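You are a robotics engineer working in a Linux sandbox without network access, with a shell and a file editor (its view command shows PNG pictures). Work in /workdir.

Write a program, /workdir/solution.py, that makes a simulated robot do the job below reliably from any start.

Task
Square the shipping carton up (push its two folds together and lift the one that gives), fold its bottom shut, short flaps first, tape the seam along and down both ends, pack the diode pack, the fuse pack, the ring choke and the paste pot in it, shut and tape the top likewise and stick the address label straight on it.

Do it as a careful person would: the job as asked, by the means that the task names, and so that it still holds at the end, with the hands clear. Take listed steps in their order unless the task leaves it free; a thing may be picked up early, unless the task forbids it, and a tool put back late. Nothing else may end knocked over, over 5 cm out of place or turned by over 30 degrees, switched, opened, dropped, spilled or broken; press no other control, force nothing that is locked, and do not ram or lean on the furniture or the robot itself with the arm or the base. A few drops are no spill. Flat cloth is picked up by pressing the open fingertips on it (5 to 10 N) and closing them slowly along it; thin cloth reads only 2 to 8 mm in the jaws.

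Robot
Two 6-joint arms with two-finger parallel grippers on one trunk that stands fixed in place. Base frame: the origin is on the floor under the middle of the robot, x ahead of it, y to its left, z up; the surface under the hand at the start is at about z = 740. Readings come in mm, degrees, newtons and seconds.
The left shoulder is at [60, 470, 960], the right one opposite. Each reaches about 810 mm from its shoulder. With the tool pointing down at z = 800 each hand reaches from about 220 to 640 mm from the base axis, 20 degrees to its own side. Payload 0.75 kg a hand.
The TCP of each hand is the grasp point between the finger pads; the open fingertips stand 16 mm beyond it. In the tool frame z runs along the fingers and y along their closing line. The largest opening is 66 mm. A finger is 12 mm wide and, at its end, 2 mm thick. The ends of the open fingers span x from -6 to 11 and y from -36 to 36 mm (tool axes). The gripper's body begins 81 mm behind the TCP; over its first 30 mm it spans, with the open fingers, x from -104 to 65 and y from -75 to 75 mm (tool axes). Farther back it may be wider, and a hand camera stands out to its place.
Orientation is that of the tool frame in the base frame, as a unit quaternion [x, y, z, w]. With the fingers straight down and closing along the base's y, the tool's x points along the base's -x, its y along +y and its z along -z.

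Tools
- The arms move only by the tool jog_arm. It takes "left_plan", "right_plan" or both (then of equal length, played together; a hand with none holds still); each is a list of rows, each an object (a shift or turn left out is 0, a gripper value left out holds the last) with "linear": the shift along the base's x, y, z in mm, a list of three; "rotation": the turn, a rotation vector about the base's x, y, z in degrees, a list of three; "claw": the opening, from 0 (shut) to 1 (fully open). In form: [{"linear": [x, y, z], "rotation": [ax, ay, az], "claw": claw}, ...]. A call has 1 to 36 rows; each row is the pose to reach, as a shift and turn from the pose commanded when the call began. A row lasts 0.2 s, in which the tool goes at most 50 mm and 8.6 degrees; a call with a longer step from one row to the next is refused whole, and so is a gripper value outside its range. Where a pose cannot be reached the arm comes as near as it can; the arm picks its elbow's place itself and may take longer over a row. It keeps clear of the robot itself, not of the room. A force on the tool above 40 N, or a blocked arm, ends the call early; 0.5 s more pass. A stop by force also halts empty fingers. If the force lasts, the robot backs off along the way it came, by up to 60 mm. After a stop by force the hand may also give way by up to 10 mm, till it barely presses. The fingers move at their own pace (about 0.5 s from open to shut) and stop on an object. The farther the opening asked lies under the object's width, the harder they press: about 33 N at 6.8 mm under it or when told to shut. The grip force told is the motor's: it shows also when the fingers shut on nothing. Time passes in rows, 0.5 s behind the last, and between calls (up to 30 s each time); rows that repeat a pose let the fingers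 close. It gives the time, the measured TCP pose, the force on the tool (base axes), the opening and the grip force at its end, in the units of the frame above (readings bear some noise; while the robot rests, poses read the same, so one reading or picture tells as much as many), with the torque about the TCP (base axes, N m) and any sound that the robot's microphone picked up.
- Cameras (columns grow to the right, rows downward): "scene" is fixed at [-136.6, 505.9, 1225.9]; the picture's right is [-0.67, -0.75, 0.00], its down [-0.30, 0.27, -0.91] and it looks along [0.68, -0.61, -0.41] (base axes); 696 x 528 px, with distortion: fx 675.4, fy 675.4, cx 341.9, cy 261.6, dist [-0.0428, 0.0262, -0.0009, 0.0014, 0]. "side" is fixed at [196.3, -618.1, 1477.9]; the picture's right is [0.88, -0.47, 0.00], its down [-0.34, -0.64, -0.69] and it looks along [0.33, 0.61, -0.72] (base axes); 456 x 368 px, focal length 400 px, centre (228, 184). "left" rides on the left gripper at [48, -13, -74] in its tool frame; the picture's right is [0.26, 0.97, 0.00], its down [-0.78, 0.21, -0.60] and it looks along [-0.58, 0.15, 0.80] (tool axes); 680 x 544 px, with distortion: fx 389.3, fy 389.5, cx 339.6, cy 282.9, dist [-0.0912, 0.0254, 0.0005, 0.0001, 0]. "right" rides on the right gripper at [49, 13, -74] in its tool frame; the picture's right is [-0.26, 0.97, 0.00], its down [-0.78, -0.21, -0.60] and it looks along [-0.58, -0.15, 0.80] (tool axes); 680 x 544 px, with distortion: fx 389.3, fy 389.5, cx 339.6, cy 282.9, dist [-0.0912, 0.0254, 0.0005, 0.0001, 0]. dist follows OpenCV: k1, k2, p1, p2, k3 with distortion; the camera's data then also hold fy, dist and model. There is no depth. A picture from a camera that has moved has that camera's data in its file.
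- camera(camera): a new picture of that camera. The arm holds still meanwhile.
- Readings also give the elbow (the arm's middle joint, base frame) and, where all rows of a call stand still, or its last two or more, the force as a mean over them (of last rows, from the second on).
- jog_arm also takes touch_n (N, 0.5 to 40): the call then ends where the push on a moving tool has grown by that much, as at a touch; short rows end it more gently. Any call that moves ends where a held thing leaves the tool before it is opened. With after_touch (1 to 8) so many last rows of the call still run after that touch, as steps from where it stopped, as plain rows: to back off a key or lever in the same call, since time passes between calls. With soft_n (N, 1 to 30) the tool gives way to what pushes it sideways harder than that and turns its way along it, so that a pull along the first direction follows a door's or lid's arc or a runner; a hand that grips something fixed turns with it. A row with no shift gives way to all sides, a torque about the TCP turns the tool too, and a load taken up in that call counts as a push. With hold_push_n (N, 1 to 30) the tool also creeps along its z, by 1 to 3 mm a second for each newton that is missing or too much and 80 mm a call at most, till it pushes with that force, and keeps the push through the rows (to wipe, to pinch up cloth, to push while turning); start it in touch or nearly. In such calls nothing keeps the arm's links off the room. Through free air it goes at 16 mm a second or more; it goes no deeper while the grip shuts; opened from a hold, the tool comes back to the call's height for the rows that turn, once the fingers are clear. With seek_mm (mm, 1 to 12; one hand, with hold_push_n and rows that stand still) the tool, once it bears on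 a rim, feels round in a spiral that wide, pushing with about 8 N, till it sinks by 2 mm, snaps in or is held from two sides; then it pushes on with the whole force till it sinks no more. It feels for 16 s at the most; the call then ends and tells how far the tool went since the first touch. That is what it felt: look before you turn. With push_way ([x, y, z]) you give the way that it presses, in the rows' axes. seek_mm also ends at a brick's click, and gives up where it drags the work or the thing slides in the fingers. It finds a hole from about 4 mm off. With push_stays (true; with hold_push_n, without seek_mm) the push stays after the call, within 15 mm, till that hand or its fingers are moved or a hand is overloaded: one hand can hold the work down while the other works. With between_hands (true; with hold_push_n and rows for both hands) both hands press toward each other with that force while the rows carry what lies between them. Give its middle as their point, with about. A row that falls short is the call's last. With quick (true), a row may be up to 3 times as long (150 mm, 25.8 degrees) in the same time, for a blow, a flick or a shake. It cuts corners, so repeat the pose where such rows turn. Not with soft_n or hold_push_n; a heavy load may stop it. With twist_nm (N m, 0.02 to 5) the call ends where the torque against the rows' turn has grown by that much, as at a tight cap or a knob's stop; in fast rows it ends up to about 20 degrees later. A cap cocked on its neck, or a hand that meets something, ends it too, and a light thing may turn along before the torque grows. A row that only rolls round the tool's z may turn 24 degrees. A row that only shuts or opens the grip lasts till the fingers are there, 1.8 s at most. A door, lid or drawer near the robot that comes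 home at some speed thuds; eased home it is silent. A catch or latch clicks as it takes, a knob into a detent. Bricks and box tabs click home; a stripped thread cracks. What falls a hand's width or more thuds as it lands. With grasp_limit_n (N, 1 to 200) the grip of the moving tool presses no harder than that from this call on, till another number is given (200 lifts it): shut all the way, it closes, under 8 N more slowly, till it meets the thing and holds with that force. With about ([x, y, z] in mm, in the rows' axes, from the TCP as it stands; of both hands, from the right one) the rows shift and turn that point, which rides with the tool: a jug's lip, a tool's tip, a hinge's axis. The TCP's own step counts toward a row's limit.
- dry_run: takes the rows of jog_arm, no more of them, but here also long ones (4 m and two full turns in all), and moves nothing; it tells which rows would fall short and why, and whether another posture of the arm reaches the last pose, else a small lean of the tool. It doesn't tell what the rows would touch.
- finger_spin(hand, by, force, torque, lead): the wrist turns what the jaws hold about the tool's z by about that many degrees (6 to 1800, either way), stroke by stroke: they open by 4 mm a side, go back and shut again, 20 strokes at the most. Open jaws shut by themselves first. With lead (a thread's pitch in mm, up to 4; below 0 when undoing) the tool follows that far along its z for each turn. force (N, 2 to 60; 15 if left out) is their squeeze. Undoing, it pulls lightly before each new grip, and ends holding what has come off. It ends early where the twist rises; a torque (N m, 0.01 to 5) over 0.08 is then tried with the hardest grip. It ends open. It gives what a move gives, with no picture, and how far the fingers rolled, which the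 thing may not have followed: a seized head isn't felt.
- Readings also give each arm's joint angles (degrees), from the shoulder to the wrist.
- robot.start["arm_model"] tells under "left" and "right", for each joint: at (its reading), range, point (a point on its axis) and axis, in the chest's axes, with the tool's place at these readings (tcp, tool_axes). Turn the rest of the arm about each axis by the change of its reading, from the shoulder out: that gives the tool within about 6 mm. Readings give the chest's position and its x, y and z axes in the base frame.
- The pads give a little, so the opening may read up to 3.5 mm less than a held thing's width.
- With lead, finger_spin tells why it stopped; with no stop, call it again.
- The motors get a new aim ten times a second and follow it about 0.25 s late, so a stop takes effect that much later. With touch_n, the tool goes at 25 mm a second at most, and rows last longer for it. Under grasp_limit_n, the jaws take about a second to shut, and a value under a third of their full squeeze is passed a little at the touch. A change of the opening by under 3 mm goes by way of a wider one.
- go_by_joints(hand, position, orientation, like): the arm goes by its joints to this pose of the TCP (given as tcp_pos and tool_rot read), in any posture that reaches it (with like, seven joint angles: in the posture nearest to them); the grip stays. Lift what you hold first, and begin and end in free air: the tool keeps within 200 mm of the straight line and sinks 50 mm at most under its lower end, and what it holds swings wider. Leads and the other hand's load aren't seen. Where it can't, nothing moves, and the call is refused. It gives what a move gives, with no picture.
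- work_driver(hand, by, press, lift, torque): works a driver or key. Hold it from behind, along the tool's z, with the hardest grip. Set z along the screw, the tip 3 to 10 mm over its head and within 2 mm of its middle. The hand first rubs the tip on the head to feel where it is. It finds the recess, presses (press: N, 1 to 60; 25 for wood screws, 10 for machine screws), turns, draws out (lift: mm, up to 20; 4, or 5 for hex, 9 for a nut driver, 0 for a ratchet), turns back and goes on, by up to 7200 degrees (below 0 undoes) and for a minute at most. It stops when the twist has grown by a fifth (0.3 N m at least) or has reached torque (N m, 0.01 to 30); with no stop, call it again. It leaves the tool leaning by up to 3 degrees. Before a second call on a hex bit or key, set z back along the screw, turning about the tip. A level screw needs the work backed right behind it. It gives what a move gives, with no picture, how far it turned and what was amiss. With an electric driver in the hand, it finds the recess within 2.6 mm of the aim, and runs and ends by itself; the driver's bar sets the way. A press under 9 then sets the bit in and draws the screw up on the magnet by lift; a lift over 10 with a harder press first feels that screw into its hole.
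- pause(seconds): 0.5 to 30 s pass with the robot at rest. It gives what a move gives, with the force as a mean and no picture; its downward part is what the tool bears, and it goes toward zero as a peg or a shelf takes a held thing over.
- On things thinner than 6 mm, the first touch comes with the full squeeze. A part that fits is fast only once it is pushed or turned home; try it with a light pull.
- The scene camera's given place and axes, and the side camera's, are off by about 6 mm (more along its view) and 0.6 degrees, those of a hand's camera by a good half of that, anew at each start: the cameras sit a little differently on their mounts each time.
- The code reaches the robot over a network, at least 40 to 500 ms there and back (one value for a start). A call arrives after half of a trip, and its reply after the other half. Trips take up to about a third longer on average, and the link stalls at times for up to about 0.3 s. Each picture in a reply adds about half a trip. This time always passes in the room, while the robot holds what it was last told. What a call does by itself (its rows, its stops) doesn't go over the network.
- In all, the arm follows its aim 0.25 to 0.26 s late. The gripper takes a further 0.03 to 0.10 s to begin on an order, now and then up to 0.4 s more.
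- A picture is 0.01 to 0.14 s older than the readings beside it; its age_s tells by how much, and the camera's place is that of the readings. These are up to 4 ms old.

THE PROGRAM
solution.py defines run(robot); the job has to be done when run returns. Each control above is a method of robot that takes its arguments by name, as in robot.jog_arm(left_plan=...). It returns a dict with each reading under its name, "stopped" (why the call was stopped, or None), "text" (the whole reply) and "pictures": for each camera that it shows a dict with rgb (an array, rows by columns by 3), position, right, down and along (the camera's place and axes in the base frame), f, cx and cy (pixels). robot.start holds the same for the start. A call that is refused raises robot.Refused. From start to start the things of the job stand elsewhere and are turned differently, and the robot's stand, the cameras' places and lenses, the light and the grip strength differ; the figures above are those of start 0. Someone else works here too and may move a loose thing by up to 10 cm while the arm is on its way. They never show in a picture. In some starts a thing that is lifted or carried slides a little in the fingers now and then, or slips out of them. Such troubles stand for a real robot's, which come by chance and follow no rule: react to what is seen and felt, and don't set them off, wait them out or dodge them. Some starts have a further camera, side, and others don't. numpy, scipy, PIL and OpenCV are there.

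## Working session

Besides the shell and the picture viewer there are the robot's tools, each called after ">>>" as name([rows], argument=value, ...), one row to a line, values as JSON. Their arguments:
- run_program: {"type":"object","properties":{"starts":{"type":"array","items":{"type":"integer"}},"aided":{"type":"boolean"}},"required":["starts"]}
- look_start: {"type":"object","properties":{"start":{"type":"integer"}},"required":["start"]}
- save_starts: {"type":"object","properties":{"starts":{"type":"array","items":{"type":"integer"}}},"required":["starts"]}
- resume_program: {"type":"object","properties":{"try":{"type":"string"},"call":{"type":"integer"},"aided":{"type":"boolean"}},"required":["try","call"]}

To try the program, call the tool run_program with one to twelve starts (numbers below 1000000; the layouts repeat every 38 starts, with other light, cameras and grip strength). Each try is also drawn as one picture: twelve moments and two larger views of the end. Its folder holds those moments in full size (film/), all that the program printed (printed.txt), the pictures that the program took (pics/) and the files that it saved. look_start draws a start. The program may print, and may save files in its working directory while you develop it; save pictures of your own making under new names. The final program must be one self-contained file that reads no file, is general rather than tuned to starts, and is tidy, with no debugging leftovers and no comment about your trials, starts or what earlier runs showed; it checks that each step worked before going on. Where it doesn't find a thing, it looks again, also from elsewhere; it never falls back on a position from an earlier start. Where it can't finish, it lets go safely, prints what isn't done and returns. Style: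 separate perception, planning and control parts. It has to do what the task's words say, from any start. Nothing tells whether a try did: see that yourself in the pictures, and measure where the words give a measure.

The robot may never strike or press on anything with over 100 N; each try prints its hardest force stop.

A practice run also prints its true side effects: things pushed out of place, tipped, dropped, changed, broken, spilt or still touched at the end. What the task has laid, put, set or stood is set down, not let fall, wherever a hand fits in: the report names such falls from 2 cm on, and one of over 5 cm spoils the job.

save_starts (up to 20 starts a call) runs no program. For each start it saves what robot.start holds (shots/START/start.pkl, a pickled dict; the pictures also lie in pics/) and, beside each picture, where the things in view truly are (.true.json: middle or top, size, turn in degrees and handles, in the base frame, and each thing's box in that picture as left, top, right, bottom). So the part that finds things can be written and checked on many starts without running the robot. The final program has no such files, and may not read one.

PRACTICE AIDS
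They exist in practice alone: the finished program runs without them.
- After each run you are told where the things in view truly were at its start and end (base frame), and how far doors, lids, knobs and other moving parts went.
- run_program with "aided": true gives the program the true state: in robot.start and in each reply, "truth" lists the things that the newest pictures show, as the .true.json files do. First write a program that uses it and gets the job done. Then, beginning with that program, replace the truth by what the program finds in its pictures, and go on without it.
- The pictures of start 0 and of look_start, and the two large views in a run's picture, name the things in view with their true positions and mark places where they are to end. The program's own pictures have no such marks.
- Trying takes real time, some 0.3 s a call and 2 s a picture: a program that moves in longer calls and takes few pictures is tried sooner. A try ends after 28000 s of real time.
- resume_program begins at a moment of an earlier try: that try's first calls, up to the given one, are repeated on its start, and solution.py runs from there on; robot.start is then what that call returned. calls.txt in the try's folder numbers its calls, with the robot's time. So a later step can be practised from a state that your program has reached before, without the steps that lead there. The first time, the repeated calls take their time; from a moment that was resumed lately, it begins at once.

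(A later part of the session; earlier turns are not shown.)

```bash
cd /workdir; cat build.py dev.py fake.py off.py tools.py
```

```text
"""build.py [final] | [key=value ...]: writes solution.py; the dev form loads dev.py with those settings."""
import glob,re,sys
parts=[re.sub(r'^(from [a-z]_\w+ import \*\n)+\s*','',open(p).read()) for p in sorted(glob.glob('/workdir/prog/[a-z]_*.py'))]
code='\n\n'.join(parts)
open('/workdir/tmp/whole.py','w').write(code)
if sys.argv[1:]!=['final']:
    code+=f"\n\nSETTINGS = dict({', '.join(sys.argv[1:])})\n"+open('/workdir/dev.py').read()
open('/workdir/solution.py','w').write(code)
import sys, pickle, glob, time, traceback, os
np.set_printoptions(precision=1, suppress=True, linewidth=200)
class Spy:
    """counts calls, keeps pictures and truth"""
    def __init__(s, robot): s.r=robot; s.start=robot.start; s.Refused=robot.Refused; s.n=0; s.truth={}; s.last=robot.start; s.note(robot.start)
    def note(s, rep):
        s.fresh={t['name'].replace('shipping carton','c'):t for t in rep.get('truth') or []}; s.truth.update(s.fresh); s.last=rep
    def __getattr__(s, name):
        def call(**kw):
            rep=getattr(s.r,name)(**kw); s.n+=1; s.note(rep)
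            extra=[l for l in rep['text'].split('\n') if not l.startswith(('stops so far','t:','left_','right_','chest','left joints','right joints'))]
            if extra and name!='camera': print(s.n,'!!',extra)
            return rep
        return call
SHOTS=[]; SPY=None; STAGE=['']
_picture=Rig.picture
def picture(self, camera):
    v=_picture(self,camera)
    if SPY is not None:
        p=dict(SPY.last['pictures'][camera]); p['jpg']=cv2.imencode('.png',p.pop('rgb'))[1]
        SHOTS.append(dict(n=SPY.n,stage=STAGE[0],cam=camera,pic=p,frame=v.frame,arms=v.arms,readings=v.readings,truth=dict(SPY.truth),fresh=list(SPY.fresh)))
    return v
Rig.picture=picture
def plain(x):
    if isinstance(x,(Arm,Rig,Scene,Job,Carton)): return ('@',type(x).__name__,{k:plain(v) for k,v in vars(x).items() if k not in('robot',) and not(k=='scene' and isinstance(x,Rig))})
    if isinstance(x,dict): return {k:plain(v) for k,v in x.items()}
    return x
def rich(x):
    if isinstance(x,tuple) and len(x)==3 and isinstance(x[0],str) and x[0]=='@':
        o=object.__new__(globals()[x[1]]); vars(o).update({k:rich(v) for k,v in x[2].items()}); return o
    if isinstance(x,dict): return {k:rich(v) for k,v in x.items()}
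    return x
def tr():
    T=SPY.fresh if SPY else {}
    c=T.get('c')
    return ' '.join(f"{''.join(w[0] for w in k.split()[1:])}={t['now']:.0f}" for k,t in sorted(T.items()) if 'now' in t and abs(t['now'])>1.4 and (k not in('c back wall','c right wall') or 'c left wall' not in T))+(f" c{np.array(c['centre'],int)}y{c['yaw']:.0f}t{c['tilt']}" if c else '')
def dbg(tag, *hands):
    g=JOB.rig
    print(SPY.n if SPY else '',tag,*[f'| {h[0]} e{(g[h].tool-g[h].goal)[:3,3].round().astype(int)} F{g[h].force.round().astype(int)} gap{g[h].gap:.0f}' for h in hands],tr())
if os.path.exists('/workdir/patch.py'): exec(open('/workdir/patch.py').read())
def run(robot):
    global SPY, JOB
    sys.stdout=open('out.txt','w',buffering=1); SPY=Spy(robot); JOB=job=Job(SPY); first=0; states={}; t0=time.time()
    if 'resume' in SETTINGS:
        r,first=SETTINGS['resume']; states=pickle.load(open(glob.glob(f'/workdir/runs/{r:03d}_*/states.pkl')[0],'rb'))
        SPY.n,state,SPY.truth=states[first]; vars(job).update(vars(rich(state))); job.rig.robot=SPY; job.rig.scene=job.scene; job.rig.take(robot.start)
    try:
        for k,(name,stage) in list(enumerate(job.stages()))[first:SETTINGS.get('until',99)]:
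            states[k]=pickle.loads(pickle.dumps((SPY.n,plain(job),SPY.truth))); STAGE[0]=k; print(f'== stage {k} {name} call {SPY.n} real {time.time()-t0:.0f}s')
            job.attempt(stage) if hasattr(job,'attempt') and not SETTINGS.get('once') else stage()
            states[k+1]=pickle.loads(pickle.dumps((SPY.n,plain(job),SPY.truth))); dbg('done')
    except Exception: print(SPY.n,traceback.format_exc(limit=-4))
    print(f'== end call {SPY.n} real {time.time()-t0:.0f}s cpu {time.process_time():.0f}')
    pickle.dump(states,open('states.pkl','wb')); pickle.dump(SHOTS,open('shots.pkl','wb'))
"""Offline stand-in for the robot: the arms simply go where they are told."""
import sys,pickle
G={};exec(compile(open('/workdir/solution.py').read(),'/workdir/solution.py','exec'),G);globals().update(G)
class Fake:
    class Refused(Exception): pass
    def __init__(s,n): s.start=pickle.load(open(f'/workdir/shots/{n}/start.pkl','rb'))
COUNT=dict(calls=0,rows=0,pics=0)
def play(self,rows,gaps=None,pushes=None):
    n=max(map(len,rows.values()));COUNT['calls']+=(n+35)//36;COUNT['rows']+=n
    for h,w in rows.items():
        a=self[h];w=np.array(w);m=joint_margin(w).min()
        if m<0 and VERBOSE: print('   margin',h,round(m),w[joint_margin(w).argmin()].round())
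        a.target=w[-1];a.readings=w[-1]-a.offsets
        if gaps and h in gaps: a.opening=a.gap=gaps[h]
def picture(self,c): COUNT['pics']+=1
Rig.play=play;Rig.picture=picture;Rig.wait=lambda s,t:None;VERBOSE=True
if __name__=='__main__':
    for n in map(int,sys.argv[1:]):
        G['JOB']=job=Job(Fake(n))
        for name,stage in job.stages(): stage()
        print(n,COUNT)
"""offline helpers for perception"""
import sys,time;sys.path.insert(0,'/workdir/prog')
from c_perception import *
from tools import *
np.set_printoptions(precision=1,suppress=True,linewidth=200)
def views(run,start=None,cal=None):
    out=[]
    for s in shots(run,start):
        if s['cam'] not in HANDS: continue
        v=View(s['cam'],s['pic'],s['readings'],s['frame'],s['arms']);v.truth=s['truth'];v.fresh=s['fresh'];v.n=s['n'];v.stage=s['stage'];v.tagged=s.get('tag')
        if cal: v.frame=forward(v.hand,v.readings+cal[v.hand][0])@cal[v.hand][1]
        out.append(v)
    return out
def balanced(V):
    T={h:table_tint([v for v in V if v.hand==h]) for h in HANDS if any(v.hand==h for v in V)}
    for v in V: v.balance(T[v.hand])
    return V
def overlay(v,parts,im=None,col=(255,0,255)):
    im=v.rgb.copy() if im is None else im;w,m=cover(v,parts);e=m>cv2.erode(m,np.ones((3,3),np.uint8));im[w][e]=col;return im
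def votes(v,colour): return np.dstack([((colour(v)*v.seen+1)*127).astype(np.uint8)]*3)
import numpy as np, cv2, pickle, json, glob
from PIL import Image
def mont(ims, cols, path, scale=1.0):
    ims=[np.array(Image.open(i).convert('RGB')) if isinstance(i,str) else i for i in ims]
    ims=[cv2.resize(i,None,fx=scale,fy=scale,interpolation=cv2.INTER_AREA if scale<1 else cv2.INTER_CUBIC) if scale!=1 else i for i in ims]
    h=max(i.shape[0] for i in ims); w=max(i.shape[1] for i in ims)
    rows=(len(ims)+cols-1)//cols
    o=np.zeros((rows*h,cols*w,3),np.uint8)
    for k,i in enumerate(ims):
        r,c=divmod(k,cols); o[r*h:r*h+i.shape[0],c*w:c*w+i.shape[1]]=i
    Image.fromarray(o).save(path)
def crop(p,box,s):
    i=np.array(Image.open(p).convert('RGB')) if isinstance(p,str) else p
    return cv2.resize(i[box[1]:box[3],box[0]:box[2]],None,fx=s,fy=s,interpolation=cv2.INTER_CUBIC)
def pics(run,cam=None):
    L=pickle.load(open(glob.glob(f'/workdir/runs/{run:03d}_*/log.pkl')[0],'rb'))
    return [e for e in L if e['kind']=='pic' and (cam is None or e['cam']==cam)]
def rundir(run,start=None): return sorted(glob.glob(f'/workdir/runs/{run:03d}_start{"*" if start is None else start}'))[0]
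def shots(run,start=None):
    S=pickle.load(open(rundir(run,start)+'/shots.pkl','rb'))
    for s in S: s['pic']['rgb']=cv2.imdecode(s['pic'].pop('jpg'),1)
    return S
def tag(im,t):
    im=im.copy();cv2.putText(im,str(t),(6,26),0,.9,(255,255,0),2);return im
```

```bash
cd /workdir; ls src runs | head -120; cat src/steps.py
```

```text
runs:
003_start0
004_start0
005_start0
006_start0
007_start0
008_start0
009_start0
010_start0
011_start0
012_start0
013_start0
014_start0
015_start0
016_start0
017_start0
018_start0
019_start0
020_start0
021_start0
022_start0
023_start0
024_start0
025_start0
026_start0
027_start0
028_start0
029_start0
030_start0
031_start0
032_start0
033_start0
034_start0
035_start0
036_start0
037_start0
038_start0
039_start0
040_start0
041_start0
042_start0
043_start0
044_start0
045_start0
046_start0
047_start0
048_start0
049_start0
050_start15
050_start16
050_start27
050_start3
050_start34
050_start9

src:
__pycache__
base0.py
cam0.py
kin.py
rig0.py
rig1.py
rig2.py
steps.py
world.py
from rig2 import *
G0=pose(Rz(15),[619,-473,771])
def long_flaps(g,B):
    g.gapc=dict(left=0,right=46);g.w['carton']=carton_boxes(B,(73,73,0,0))
    def at(h,th,R,d=0,r=50):
        n=-B[:3,1]*SIGN[h];m=n*cs(th)+Z*sn(th)
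        return tip(R,B[:3,3]+n*70+Z*45.5+(Z*cs(th)-n*sn(th))*r+m*(3.5+d),support(R,m))
    N=lambda h,t:-(-B[:3,1]*SIGN[h]*cs(t)+Z*sn(t));W=B[:3,1]
    sp=lambda z:B@tip(lean(-90,8,0),[0,-20-(z-30)*sn(8)*(z>50),z])
    g.goto('right',sp(130),claw=46/66,br=1);g.path(right=sp(47),step=12);g.settle('right')
    RL=lean(100,47,0);g.goto('left',at('left',0,RL,20),claw=0,br=1);g.settle('left');g.w['carton']=[]
    g.path(right=g.R.goal,claw=dict(right=53/66),hold=3);g.path(right=sp(37),step=3,push=dict(right=-Z*7));g.path(right=sp(22),step=3,claw=dict(right=48/66),push=dict(right=-Z*4));g.rep('flat','right')
    g.path(left=at('left',0,RL),step=6);t0=0
    for t1,f in((30,3),(60,4),(97.5,8)):
        g.path(left=[at('left',t,RL) for t in np.arange(t0+7.5,t1+1,7.5)],right=g.R.goal,push=dict(left=N('left',t1)*f,right=-Z*3+W*f*cs(t1)));t0=t1
    g.path(left=g.L.goal,push=dict(left=-Z*14),hold=2);g.rep('first')
    g.path(right=g.R.goal,claw=dict(right=30/66),hold=2,push=dict(right=Z*0));g.rep('shutup');g.path(right=sp(140));g.rep('out')
    g.w['carton']=carton_boxes(B,(90,90,90,0));RR=lean(-90,35,0)
    g.goto('right',at('right',0,RR,20),claw=0);g.settle('right');g.w['carton']=[];g.rep('by');g.path(right=at('right',0,RR),step=6);t0=0;g.rep('touch')
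    for t1,f in((15,2),(30,3),(60,4),(97.5,8)):
        g.path(right=[at('right',t,RR) for t in np.arange(t0+7.5,t1+1,7.5)],left=g.L.goal,push=dict(right=N('right',t1)*f,left=-Z*14-W*f*cs(t1)));g.rep(str(t1));t0=t1
    wait(g,10);R=dict(left=RL,right=RR)
    g.path(**{h:[at(h,t,R[h]) for t in np.arange(90,40,-7.5)] for h in HANDS},push={h:Z*0 for h in HANDS})
    g.path(**{h:sh(g.a[h].goal,-R[h][:,2]*70) for h in HANDS},step=15);g.rep('off')
def raise_gun(g,H):
    T=G0@H;g.gapc['right']=46
    g.goto('right',sh(T,-T[:3,2]*90),claw=.72,br=1);g.w['gun']=[];g.path(right=T,step=15);g.settle('right')
    g.path(right=T,claw=dict(right=0),hold=4);g.rep('shut','right');g.held['right']=gun_balls(H)
    n=np.array([8,0,-29.]);n0=app(G0,n);P=[]
    for s in np.linspace(0,1,13)[1:]:
        R=Rz(15-85*s)@Ry(65*s);P.append(pose(R,n0+s*np.array([-130,10,0])-R@n)@H)
    g.path(right=P[:6],push=dict(right=Z*2));g.rep('half','right');g.path(right=P[6:],push=dict(right=Z*4));g.rep('raised','right')
    R=Rz(-90)@Ry(90);g.path(right=pose(R,n0+[-130,10,60]-R@n)@H,push=dict(right=Z*5));g.rep('hanging','right')
def move_box(g,B,B1,up):
    Bs=[lerp(B,B1,s) for s in np.linspace(0,1,5)];g.gapc['right']=30;g.w['carton']=carton_boxes(B,up)
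    pin=lambda b,le,ro,d=0:b@pose(frame([-sn(le),0,-cs(le)],[0,ro,0]),[0,-71.7,100+d])
    p,br=best(g,'right',lambda le,ro:[pin(B,le,ro,50)]+[pin(b,le,ro) for b in Bs],prod((-20,0,20),(1,-1)),[carton_boxes(b,up) for b in [B]+Bs])
    g.goto('right',pin(B,*p,50),claw=.45,br=br);g.path(right=pin(B,*p),step=12);g.settle('right');g.path(right=pin(B,*p),claw=dict(right=0),hold=3)
    g.w['carton']=[];g.path(right=[pin(b,*p,1) for b in Bs],turn=4,step=15);g.path(right=g.R.goal,claw=dict(right=.4),hold=3);g.path(right=pin(Bs[-1],*p,60));g.rep('moved','right')
H=pose(frame([0,0,-1],[0,1,0]),[-190,32,-8])
class Tape:
    def __init__(t,g,dflt,H=H,az=180,top=49):
        t.g=g;t.H=H;g.watch=('red tape gun',);t.B=B=bframe(g,dflt);g.w['gun']=[];g.held['right']=gun_balls(H);g.gapc['right']=22
        t.S=B@pose(Rz(az),[0,0,top]);g.w['carton']=carton_boxes(B,(90,90,90,90));t.X=t.S[:3,0];g.say(B[:3,3])
    def G(t,s,z,tau): return gun_at(t.S,s,z,tau)@t.H
    def P(t,R,u,z,w=0): return tip(R,app(t.B,[u,w,49+z]))
    def W(t,F,tau=3):
        A=gun_at(t.S,0,0,tau);p=t.G(0,0,tau)[:3,3]
        return np.r_[F+Z*7,np.cross(A[:3,3]-p,F)/1000+np.cross(app(A,[-110,45,0])-p,Z*5)/1000]
    def rep(t,tag):
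        g=t.g
        if not g.r: return g.rep(str(tag))
        g.tr();u=g.truth.get('red tape gun');c=g.truth.get('c');A=inv(t.S)@g.R.T@inv(t.H);tau=np.degrees(np.arctan2(-A[0,0],-A[2,0]))
        g.say(tag,'hand',A[:3,3].round(),round(tau),'slip',u and (A[:3,:3].T@(app(inv(t.S),np.add(u['centre'],[2,4,2]))-A[:3,3])-[-142.6,47.5,0]).round(),'F',g.R.F.round(),'Mz',round(g.R.M@t.S[:3,1],2),g.R.gap,c and (c['centre'],c['yaw']),*[v['now'] for k,v in g.truth.items() if k in('c front bottom flap','c back bottom flap')])
def look(g,h,p,az,el,d,roll=0,tag=''):
    """camera at distance d from p, seen from azimuth az / elevation el"""
    v=np.array([cs(az)*cs(el),sn(az)*cs(el),sn(el)]);c=[]
    for ro in([roll] if roll is not None else range(-180,180,20)):
        T=pose(frame(-v,-Z if el<85 else [cs(az),sn(az),0])@Rz(ro),np.asarray(p)+v*d)@inv(g.a[h].cam);c.append((rate(g,h,[T],skip=()),T))
    (sc,br,why),T=max(c,key=lambda x:x[0][0])
    if sc<0: return g.say('look fails',az,el,d,sc,why)
    g.goto(h,T,br=br,hold=2);return g.pic(h,tag)
```

View /workdir/start0/pics/000_scene.png

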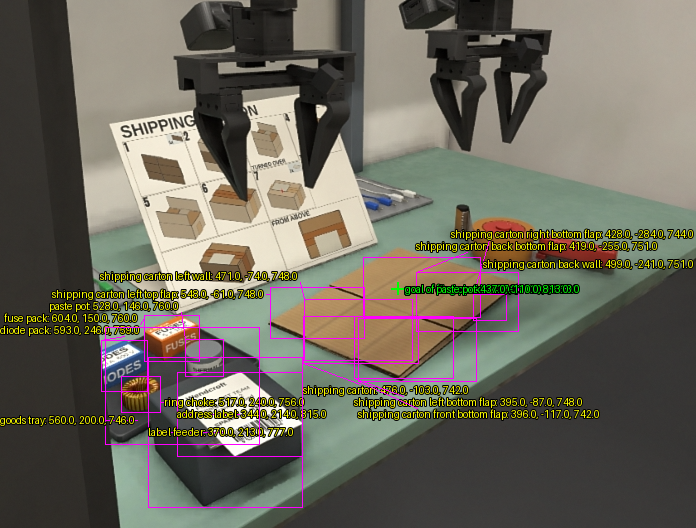

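View /workdir/start0/pics/000_side.png

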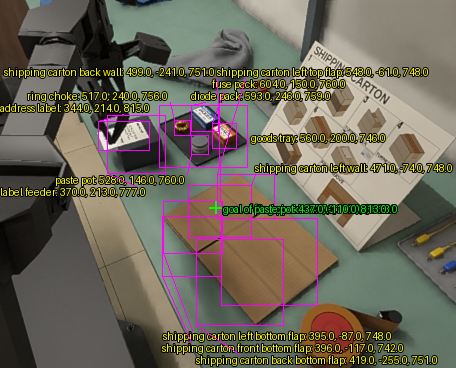

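```bash
cd /workdir; for r in 014 023 025 027; do echo "#### $r"; cat runs/${r}_start0/solution.py; done; ls runs/014_start0
```

```text
#### 014
import sys; sys.path.insert(0,'/workdir/src')
from rig1 import *
def job(g):
    C=cframe(g);u,w,z=C[:3,:3].T
    P=lambda a,b,c:app(C,[a,b,c])
    RL=g.L.goal[:3,:3];RR=g.R.goal[:3,:3]
    oL=(-2,0,16);oR=(8,0,16)
    def where():
        K=cframe(g);a=app(inv(K)@g.L.T,oL);b=app(inv(K)@g.R.T,oR);g.say('tips',a,b)
    for th,d in((15,44),(25,42),(35,38),(45,30),(55,20),(60,15)):
        g.path(left=tip(RL,P(-102+d*.3,0,3),oL),right=tip(RR,P(98+140*cs(th)-d,-d*.2,2+140*sn(th)),oR),step=8,hold=1);g.rep(f'th{th}','right');where()
    g.pic('scene');g.pic('side');g.rep('')
    g.path(right=tip(RR,P(200+140*cs(th),0,2+140*sn(th)),oR),step=12,hold=1);g.rep(f'free','right')
    g.path(right=g.R.goal,hold=10);g.rep('later','right')
    g.path(left=tip(RL,P(-130,0,150),oL),hold=20);g.rep('later','right')
    g.pic('scene');g.pic('side');g.pic('left');g.pic('right')
run=session(job,(12,43))
#### 023
import sys; sys.path.insert(0,'/workdir/src')
from rig1 import *
def job(g):
    C=cframe(g);u,w,z=C[:3,:3].T
    P=lambda a,b,c:app(C,[a,b,c])
    RR=g.R.goal[:3,:3];oR=(8,0,16)
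    def arc(th,r=133,o=3.5): return tip(RR,P(100+r*cs(th)+o*sn(th),-15,3.5+r*sn(th)-o*cs(th)),oR)
    g.path(right=[arc(a) for a in np.linspace(85,50,6)],step=12,hold=1);g.rep('free','right')
    for top in(136,143,150):
        g.path(right=[arc(a) for a in np.linspace(70,top,12)],step=10,hold=1);g.rep(f'top{top}','right')
        if top==150: g.pic('scene')
        g.path(right=[arc(a) for a in np.linspace(top,60,12)],step=12,hold=1);g.rep('free','right')
        g.path(right=g.R.goal,hold=25);g.rep('later','right')
    g.pic('scene');g.pic('left')
run=session(job,(22,71))
#### 025
import sys; sys.path.insert(0,'/workdir/src')
from rig2 import *
def job(g):
    C=cframe(g);u,w,z=C[:3,:3].T
    B=C@pose(np.eye(3),[0,0,73.5])     # box centre
    cb=lambda B:carton_boxes(B@pose(Rx(90),[0,0,0]))
    g.w['carton']=cb(B)
    def hand(h,B,d,az,lean):
        s=SIGN[h];a=np.array([0,-sn(az),cs(az)]);n=np.array([s,0,0.])
        T=B@tip(framex(-a*cs(lean)-n*sn(lean),-n),[s*(103.5+d),0,5],(8,0,16))
        if h=='left': T=tip(Rz(-90)@framex(-a*cs(lean)-n*sn(lean),-n),app(T,(8,0,16)),(8,0,16))
        return T
    g.path(left=[sh(g.L.goal,-w*40+z*15),sh(g.L.goal,-w*45+z*70)],right=sh(g.R.goal,z*70))
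    Bs=[]
    for a in np.arange(0,91,7.5):
        h=73.5*cs(a)+115*sn(a)+8;s=a/90
        Bs.append(pose(Rz(-83-7*s)@Rx(-a),[B[0,3]*(1-s)+420*s,B[1,3]*(1-s)-90*s,742+h]))
    g.gapc=dict(left=0,right=56);par={}
    for h in HANDS:
        c=sorted([(rate(g,h,[hand(h,b,d,az,le) for b,d in [(B,25)]+[(b,0) for b in Bs]],cw=[cb(b) for b in [B]+Bs]),az,le) for az in(-30,-15,0,15,30,45,60) for le in(35,40,45,55,65,75)],key=lambda x:-x[0][0])
        g.say(h,c[:5]);par[h]=c[0]
    hands=lambda B,d:{h:hand(h,B,d,*par[h][1:]) for h in HANDS}
    for h,T in hands(B,25).items(): g.goto(h,T,claw=.85*(h=='right'),br=par[h][0][1])
    g.settle('left','right');g.rep('over');g.pic('scene')
    g.path(**hands(B,-2),step=8);g.rep('touch');g.path(**hands(B,-14),step=8);g.rep('squeeze')
    P=[hands(b,-14) for b in Bs];g.w['carton']=[]
    g.path(**{h:[p[h] for p in P[:7]] for h in HANDS},step=12);g.rep('45');g.pic('scene')
    g.path(**{h:[p[h] for p in P[7:]] for h in HANDS},step=12);g.rep('90')
    B=pose(Rz(-90)@Rx(-90),[420,-90,742+113]);g.w['carton']=cb(B);g.path(**hands(B,-14),step=4);g.rep('down')
    g.path(**hands(B,30),step=8);g.rep('free');g.pic('scene');g.pic('side')
run=session(job,(23,82))
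#### 027
import sys; sys.path.insert(0,'/workdir/src')
from rig2 import *
def job(g):
    B=bframe(g,(424,-93,-90));g.w['carton']=carton_boxes(B);g.gapc=dict(left=0,right=0)
    def at(h,th,R,d=0,r=50):
        s=SIGN[h];n=B[:3,0]*s;m=n*cs(th)+Z*sn(th)
        return tip(R,B[:3,3]+n*100+Z*42+(Z*cs(th)-n*sn(th))*r+m*(3.5+d),support(R,m))
    ths=[0,30,60,90,115,135];cw=[carton_boxes(B,(t,t,0,0)) for t in ths];R={}
    for h in HANDS:
        s=SIGN[h];p,br=best(g,h,lambda az,le,ro:[at(h,t,lean(-90*s+az,le,ro)) for t in ths],prod((-30,0,30),(22,28),range(-180,180,30)),cw)
        R[h]=lean(-90*s+p[0],*p[1:]);g.goto(h,at(h,0,R[h],20),claw=0,br=br)
    g.settle(*HANDS);g.rep('by');g.w['carton']=[];t0=0
    g.path(**{h:at(h,0,R[h]) for h in HANDS},step=6)
    N=lambda h,t:-(B[:3,0]*SIGN[h]*cs(t)+Z*sn(t))
    for t1,f in((30,2),(60,3),(90,4),(120,4),(135,4),(150,4)):
        g.path(**{h:[at(h,t,R[h]) for t in np.arange(t0+7.5,t1+1,7.5)] for h in HANDS},push={h:N(h,t1)*f for h in HANDS});g.rep(str(t1));t0=t1
    g.pic('scene')
    for t in(0,10,30):
        if t:
            g.path(**{h:[at(h,t,R[h]) for t in np.arange(82.5,151,7.5)] for h in HANDS},push={h:N(h,t1)*f for h in HANDS});g.rep('in');wait(g,t);g.rep('held')
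        g.path(**{h:[at(h,t,R[h]) for t in np.arange(142.5,60,-7.5)] for h in HANDS},push={h:Z*0 for h in HANDS});g.rep('off')
    g.path(**{h:sh(g.a[h].goal,-R[h][:,2]*70) for h in HANDS},step=8);g.rep('off');wait(g,10);g.rep('later');g.pic('side')
run=session(job,(25,95))
calls.txt
film
film.png
log.pkl
out.txt
pics
printed.txt
solution.py
states.pkl
```

```bash
cd /workdir; for r in 035 043 044 047 049; do echo "#### $r"; cat runs/${r}_start0/solution.py; done; grep -n "def lean\|def support\|def tip\|def gun_at\|def frame" -A4 src/*.py | head -60
```

```text
#### 035
import sys; sys.path.insert(0,'/workdir/src')
from steps import *
def job(g):
    g.watch=('c','red tape gun');B=bframe(g,(413,-100,-5));g.w['gun']=[];g.w['carton']=carton_boxes(B,(88,88,53,45));g.held['right']=gun_balls(H);g.gapc['right']=22
    S=B@pose(Rz(180),[0,0,49]);g.say(B[:3,3])
    G=lambda s,z,t:gun_at(S,s,z,t)@H
    RL=lean(135,38,0);P=lambda u,z,w=0:tip(RL,app(B,[u,w,49+z]))
    g.goto('left',P(-45,70),claw=1);g.settle('left');g.w['carton']=[]
    g.path(left=P(-45,1),step=6,push=dict(left=-Z*22),hold=2);g.rep('pressed');g.w['carton']=carton_boxes(B,(90,90,90,90))
    g.goto('right',sh(G(-135,-50,6),[0,-130,0]),br=None);g.path(right=G(-130,-50,6));g.settle('right');g.rep('ready');g.pic('side')
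    X=S[:3,0];Wr=lambda F,t=3:np.r_[F+Z*5,np.cross((gun_at(S,0,0,t)[:3,3]-G(0,0,t)[:3,3])/1000,F)]
    g.path(right=G(-116,-50,6),step=4);g.rep('touch')
    g.path(right=G(-116,-50,6),push=dict(right=Wr(X*4),left=-Z*22-X*3),hold=2);g.rep('4N');g.pic('side')
    g.path(right=G(-116,-25,6),step=5);g.rep('up')
    g.path(right=G(-116,0,6),step=5);g.rep('up');g.pic('side')
    g.path(right=[G(-103.5-12.5*cs(a),12.5*sn(a),6) for a in (30,60,90)],push=dict(right=Wr(-Z*6+X*3)));g.rep('edge');g.pic('scene')
    g.path(right=G(-70,12.5,6),step=6);g.rep('top')
    g.path(right=G(-30,12.5,0),step=6);g.rep('top');g.pic('scene');g.pic('side')
run=session(job,(34,185))
#### 043
import sys; sys.path.insert(0,'/workdir/src')
from steps import *
def job(g):
    t=Tape(g,(411,-124,-4));G=t.G;t.rep('')
    g.path(right=[G(115,15,68),G(128,8,66),G(128,-14,64)],step=4,push=dict(right=t.W(t.X*0,64)));t.rep('out');g.pic('scene')
    for f in(0,2,4,6):
        g.path(right=G(116,-14,64),step=3,hold=1,push=dict(right=t.W(-t.X*f,64)));t.rep(f)
    for z in(-24,-34,-44):
        g.path(right=G(116,z,64),step=3);t.rep(z)
    g.pic('scene')
    for a in(55,46,38,30,22):
        g.path(right=G(116,-44,a),turn=3,push=dict(right=t.W(-t.X*2,a)));t.rep(f'tau{a}');g.pic('scene')
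        if g.r and 'snap' in g.last['text']: break
    g.path(right=G(150,-30,a),push=dict(right=t.W(t.X*0,a)));g.path(right=G(170,60,10));t.rep('away');g.pic('scene')
run=session(job,(42,224))
#### 044
import sys; sys.path.insert(0,'/workdir/src')
from steps import *
def capacity(g,t,fs):
    G=t.G;g.path(right=G(100,45,65),push=dict(right=t.W(Z*0,65)));g.path(right=G(80,14,65),step=5)
    for f in fs:
        g.path(right=G(80,13,65),hold=2,push=dict(right=t.W(-Z*f,65)));t.rep(f)
        if g.r and g.R.gap>25: break
    g.path(right=G(100,45,65),push=dict(right=t.W(Z*0,65)),step=8);g.path(right=G(170,60,0));t.rep('off')
def job(g):
    t=Tape(g,(413,-120,-3));t.rep('')
    capacity(g,t,(4,6,8,9,10,11))
    n=np.array([8,0,-29.]);G1=pose(Rz(-45),[368,-450,771]);n0=app(G1,n)
    def way(H): return [pose(R,n0+min(s*4,1)*np.array([50,0,0])+s*np.array([20,20,0])+Z*dz-R@n)@H for s,dz,R in[(s,0,Rz(-45-40*s)@Ry(65*s)) for s in np.linspace(0,1,13)]+[(1,60,Rz(-90)@Ry(90))]]
    P=way(H);g.path(right=P[-1],push=dict(right=Z*5));g.path(right=P[-2],step=8);g.path(right=P[-3:5:-1],push=dict(right=Z*4));t.rep('half');g.path(right=P[5::-1],push=dict(right=Z*0));t.rep('down');g.pic('scene')
    g.held['right']=np.zeros((0,4));g.path(right=P[0],claw=dict(right=.55),hold=3);H2=sh(H,[0,0,-22]);P=way(H2);g.path(right=P[0],step=6);g.settle('right');g.pic('right')
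    g.path(right=P[0],claw=dict(right=0),hold=4);g.rep('shut','right');g.pic('right');t.H=H2;g.held['right']=gun_balls(H2)
    g.path(right=P[1:7],push=dict(right=Z*2));g.path(right=P[7:-1],push=dict(right=Z*4));g.path(right=P[-1],push=dict(right=Z*5));g.pic('scene')
    g.path(right=t.G(170,60,0));t.rep('back');capacity(g,t,(4,6,8,10,12,14,16));g.pic('scene')
run=session(job,(43,247))
#### 047
import sys; sys.path.insert(0,'/workdir/src')
from steps import *
def job(g):
    B=bframe(g,(413,-120,-3));g.w['carton']=carton_boxes(B,(90,90,90,90));g.w['gun']=[box(pose(Rz(-45),[368,-450,771]),(-296,-14,-29),(14,114,30))];g.gapc=dict(left=30,right=0)
    g.watch=('address label',);g.w['feeder']=[box(pose(Rz(-93),[372,217,742]),(-60,-60,0),(60,59,75))]
    L=pose(Rz(-2),[284,221,816]);t=50
    pin=lambda L,t,ro,d=0:L@tip(frame([cs(t),0,-sn(t)],[ro*sn(t),0,ro*cs(t)]),[15-d*cs(t),0,d*sn(t)])
    (ro,),br=best(g,'left',lambda ro:[pin(L,t,ro,40),pin(L,t,ro)]+[pin(lerp(sh(L,Z*100),B@pose(Rz(0),[-57,20,55]),s),t,ro) for s in np.linspace(0,1,8)],[(1,),(-1,)])
    g.goto('left',pin(L,t,ro,40),claw=.4,br=br);g.path(left=pin(L,t,ro),step=6);g.settle('left');g.pic('left','at')
    g.path(left=g.L.goal,claw=dict(left=0),hold=4);g.rep('shut','left');g.pic('left','shut');g.pic('scene')
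    g.path(left=sh(g.L.goal,[-5,0,20]),step=4);g.rep('up','left');g.pic('left','up');g.pic('scene')
    g.path(left=sh(g.L.goal,[0,0,60]),step=8);g.rep('up','left');g.pic('left','up2');g.pic('scene')
    g.path(left=sh(g.L.goal,[0,0,100]),step=12);g.rep('up','left');g.pic('scene')
run=session(job,(46,265))
#### 049
import sys; sys.path.insert(0,'/workdir/src')
from steps import *
def job(g):
    B=bframe(g,(413,-120,-3));g.w['carton']=carton_boxes(B,(90,90,90,90));g.w['gun']=[box(pose(Rz(-45),[368,-450,771]),(-296,-14,-29),(14,114,30))];g.gapc=dict(left=0,right=0)
    g.watch=('address label',);S=sh(B,Z*49)@pose(Rz(-72),[0,0,0]);ro=1
    pin=lambda u,z,t:S@tip(frame([cs(t),0,-sn(t)],[ro*sn(t),0,ro*cs(t)]),[u,0,z])
    L=pose(Rz(-2),[284,221,816]);t=50;g.w['feeder']=[box(pose(Rz(-93),[372,217,742]),(-60,-60,0),(60,59,75))]
    pk=lambda d:L@tip(frame([cs(t),0,-sn(t)],[ro*sn(t),0,ro*cs(t)]),[15-d*cs(t),0,3+d*sn(t)])
    g.goto('left',pk(40),claw=.4,br=1);g.path(left=pk(0),step=6);g.settle('left');g.path(left=g.L.goal,claw=dict(left=0),hold=4);g.rep('shut','left')
    g.path(left=[sh(g.L.goal,[-5,0,20]),sh(g.L.goal,[0,0,80]),sh(g.L.goal,[0,0,200])],step=10)
    RR=lean(-130,30,180);P=lambda u,z,w=0:tip(RR,app(S,[u,w,z]))
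    g.goto('right',P(70,60,-70),claw=0)
    g.goto('left',pin(-40,110,40),br=1);g.rep('over','left');g.pic('scene');g.pic('right')
    for u,z,t in((-12,76,40),(-22,58,38),(-34,35,36),(-41,15,35),(-42,7,35)):
        g.path(left=pin(u,z,t),step=5,hold=2);g.rep(f'{u} {z}','left')
        if z in(58,35,7): g.pic('right')
    g.path(right=[P(40,30),P(40,1)],step=10);g.path(right=P(40,0),push=dict(right=-Z*8),hold=3);g.rep('press');g.pic('right')
    g.path(left=g.L.goal,claw=dict(left=.15),hold=4);g.rep('open');g.pic('right')
    g.path(left=pin(-75,14,35),step=4,hold=2);g.rep('back');g.pic('right');g.path(left=pin(-110,70,35));g.pic('scene')
    g.path(right=P(-52,0),step=6);g.rep('wiped');g.path(right=P(-52,80),push=dict(right=Z*0));g.rep('off');g.pic('scene');g.pic('right')
run=session(job,(46,265))
src/base0.py:7:def frame(z,y):
src/base0.py-8-    z=unit(z); y=unit(np.asarray(y,float)-np.dot(y,z)*z); return np.column_stack([np.cross(y,z),y,z])
src/base0.py:9:def framex(z,x):
src/base0.py-10-    z=unit(z); x=unit(np.asarray(x,float)-np.dot(x,z)*z); return np.column_stack([x,np.cross(z,x),z])
src/base0.py-11-def pose(R,p):
src/base0.py-12-    T=np.eye(4);T[:3,:3]=R;T[:3,3]=p;return T
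src/base0.py-13-class Rig:
--
src/kin.py:8:def frame(z,y):
src/kin.py-9-    z=unit(z); y=unit(np.asarray(y,float)-np.dot(y,z)*z); return np.column_stack([np.cross(y,z),y,z])
src/kin.py:10:def framex(z,x):
src/kin.py-11-    z=unit(z); x=unit(np.asarray(x,float)-np.dot(x,z)*z); return np.column_stack([x,np.cross(z,x),z])
src/kin.py-12-def pose(R,p):
src/kin.py-13-    T=np.eye(4);T[:3,:3]=R;T[:3,3]=p;return T
src/kin.py-14-def inv(T): return pose(T[:3,:3].T,-T[:3,:3].T@T[:3,3])
--
src/rig1.py:15:def tip(R,p,o=(2.7,0,16)): return pose(R,np.asarray(p,float)-R@np.asarray(o,float))
src/rig1.py-16-def six(f): return np.r_[f,0,0,0][:6].astype(float)
src/rig1.py-17-class Arm:
src/rig1.py-18-    def __init__(s,h,rep,cal):
src/rig1.py-19-        s.h=h;s.off,s.cam=cal;s.update(rep);s.slack=np.zeros(6);s.qd=s.q.copy();s.cmd=fk(h,s.q-SAG*grav(h,s.q));s.claw=None
--
src/rig2.py:79:def lean(az,le,roll):
src/rig2.py-80-    """tool whose wrist lies le degrees off the vertical toward azimuth az; roll 0: camera side up/inward"""
src/rig2.py-81-    d=np.array([cs(az),sn(az),0]);return framex(-Z*cs(le)-d*sn(le),Z*sn(le)-d*cs(le))@Rz(roll)
src/rig2.py:82:def support(R,n,gap=0):
src/rig2.py-83-    """fingertip point (tool frame) that leads against a face with normal n"""
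src/rig2.py-84-    P=np.array([[x,y*(gap/2+2),16] for x in(-2,8) for y in(-1,1)]);d=P@R.T@n
src/rig2.py-85-    c=np.array([3,0,16.]);return c+(R.T@n)*(d.min()-c@R.T@n)
src/rig2.py-86-def best(g,h,fn,cands,cw=None,n=3):
--
src/rig2.py:115:def gun_at(S,s,z,tau):
src/rig2.py-116-    """S: frame on the middle of the box top, x = travel"""
src/rig2.py-117-    X=-np.array([sn(tau),0,cs(tau)]);Y=np.array([-cs(tau),0,sn(tau)])
src/rig2.py-118-    return S@pose(np.column_stack([X,Y,np.cross(X,Y)]),[s,0,z])
```

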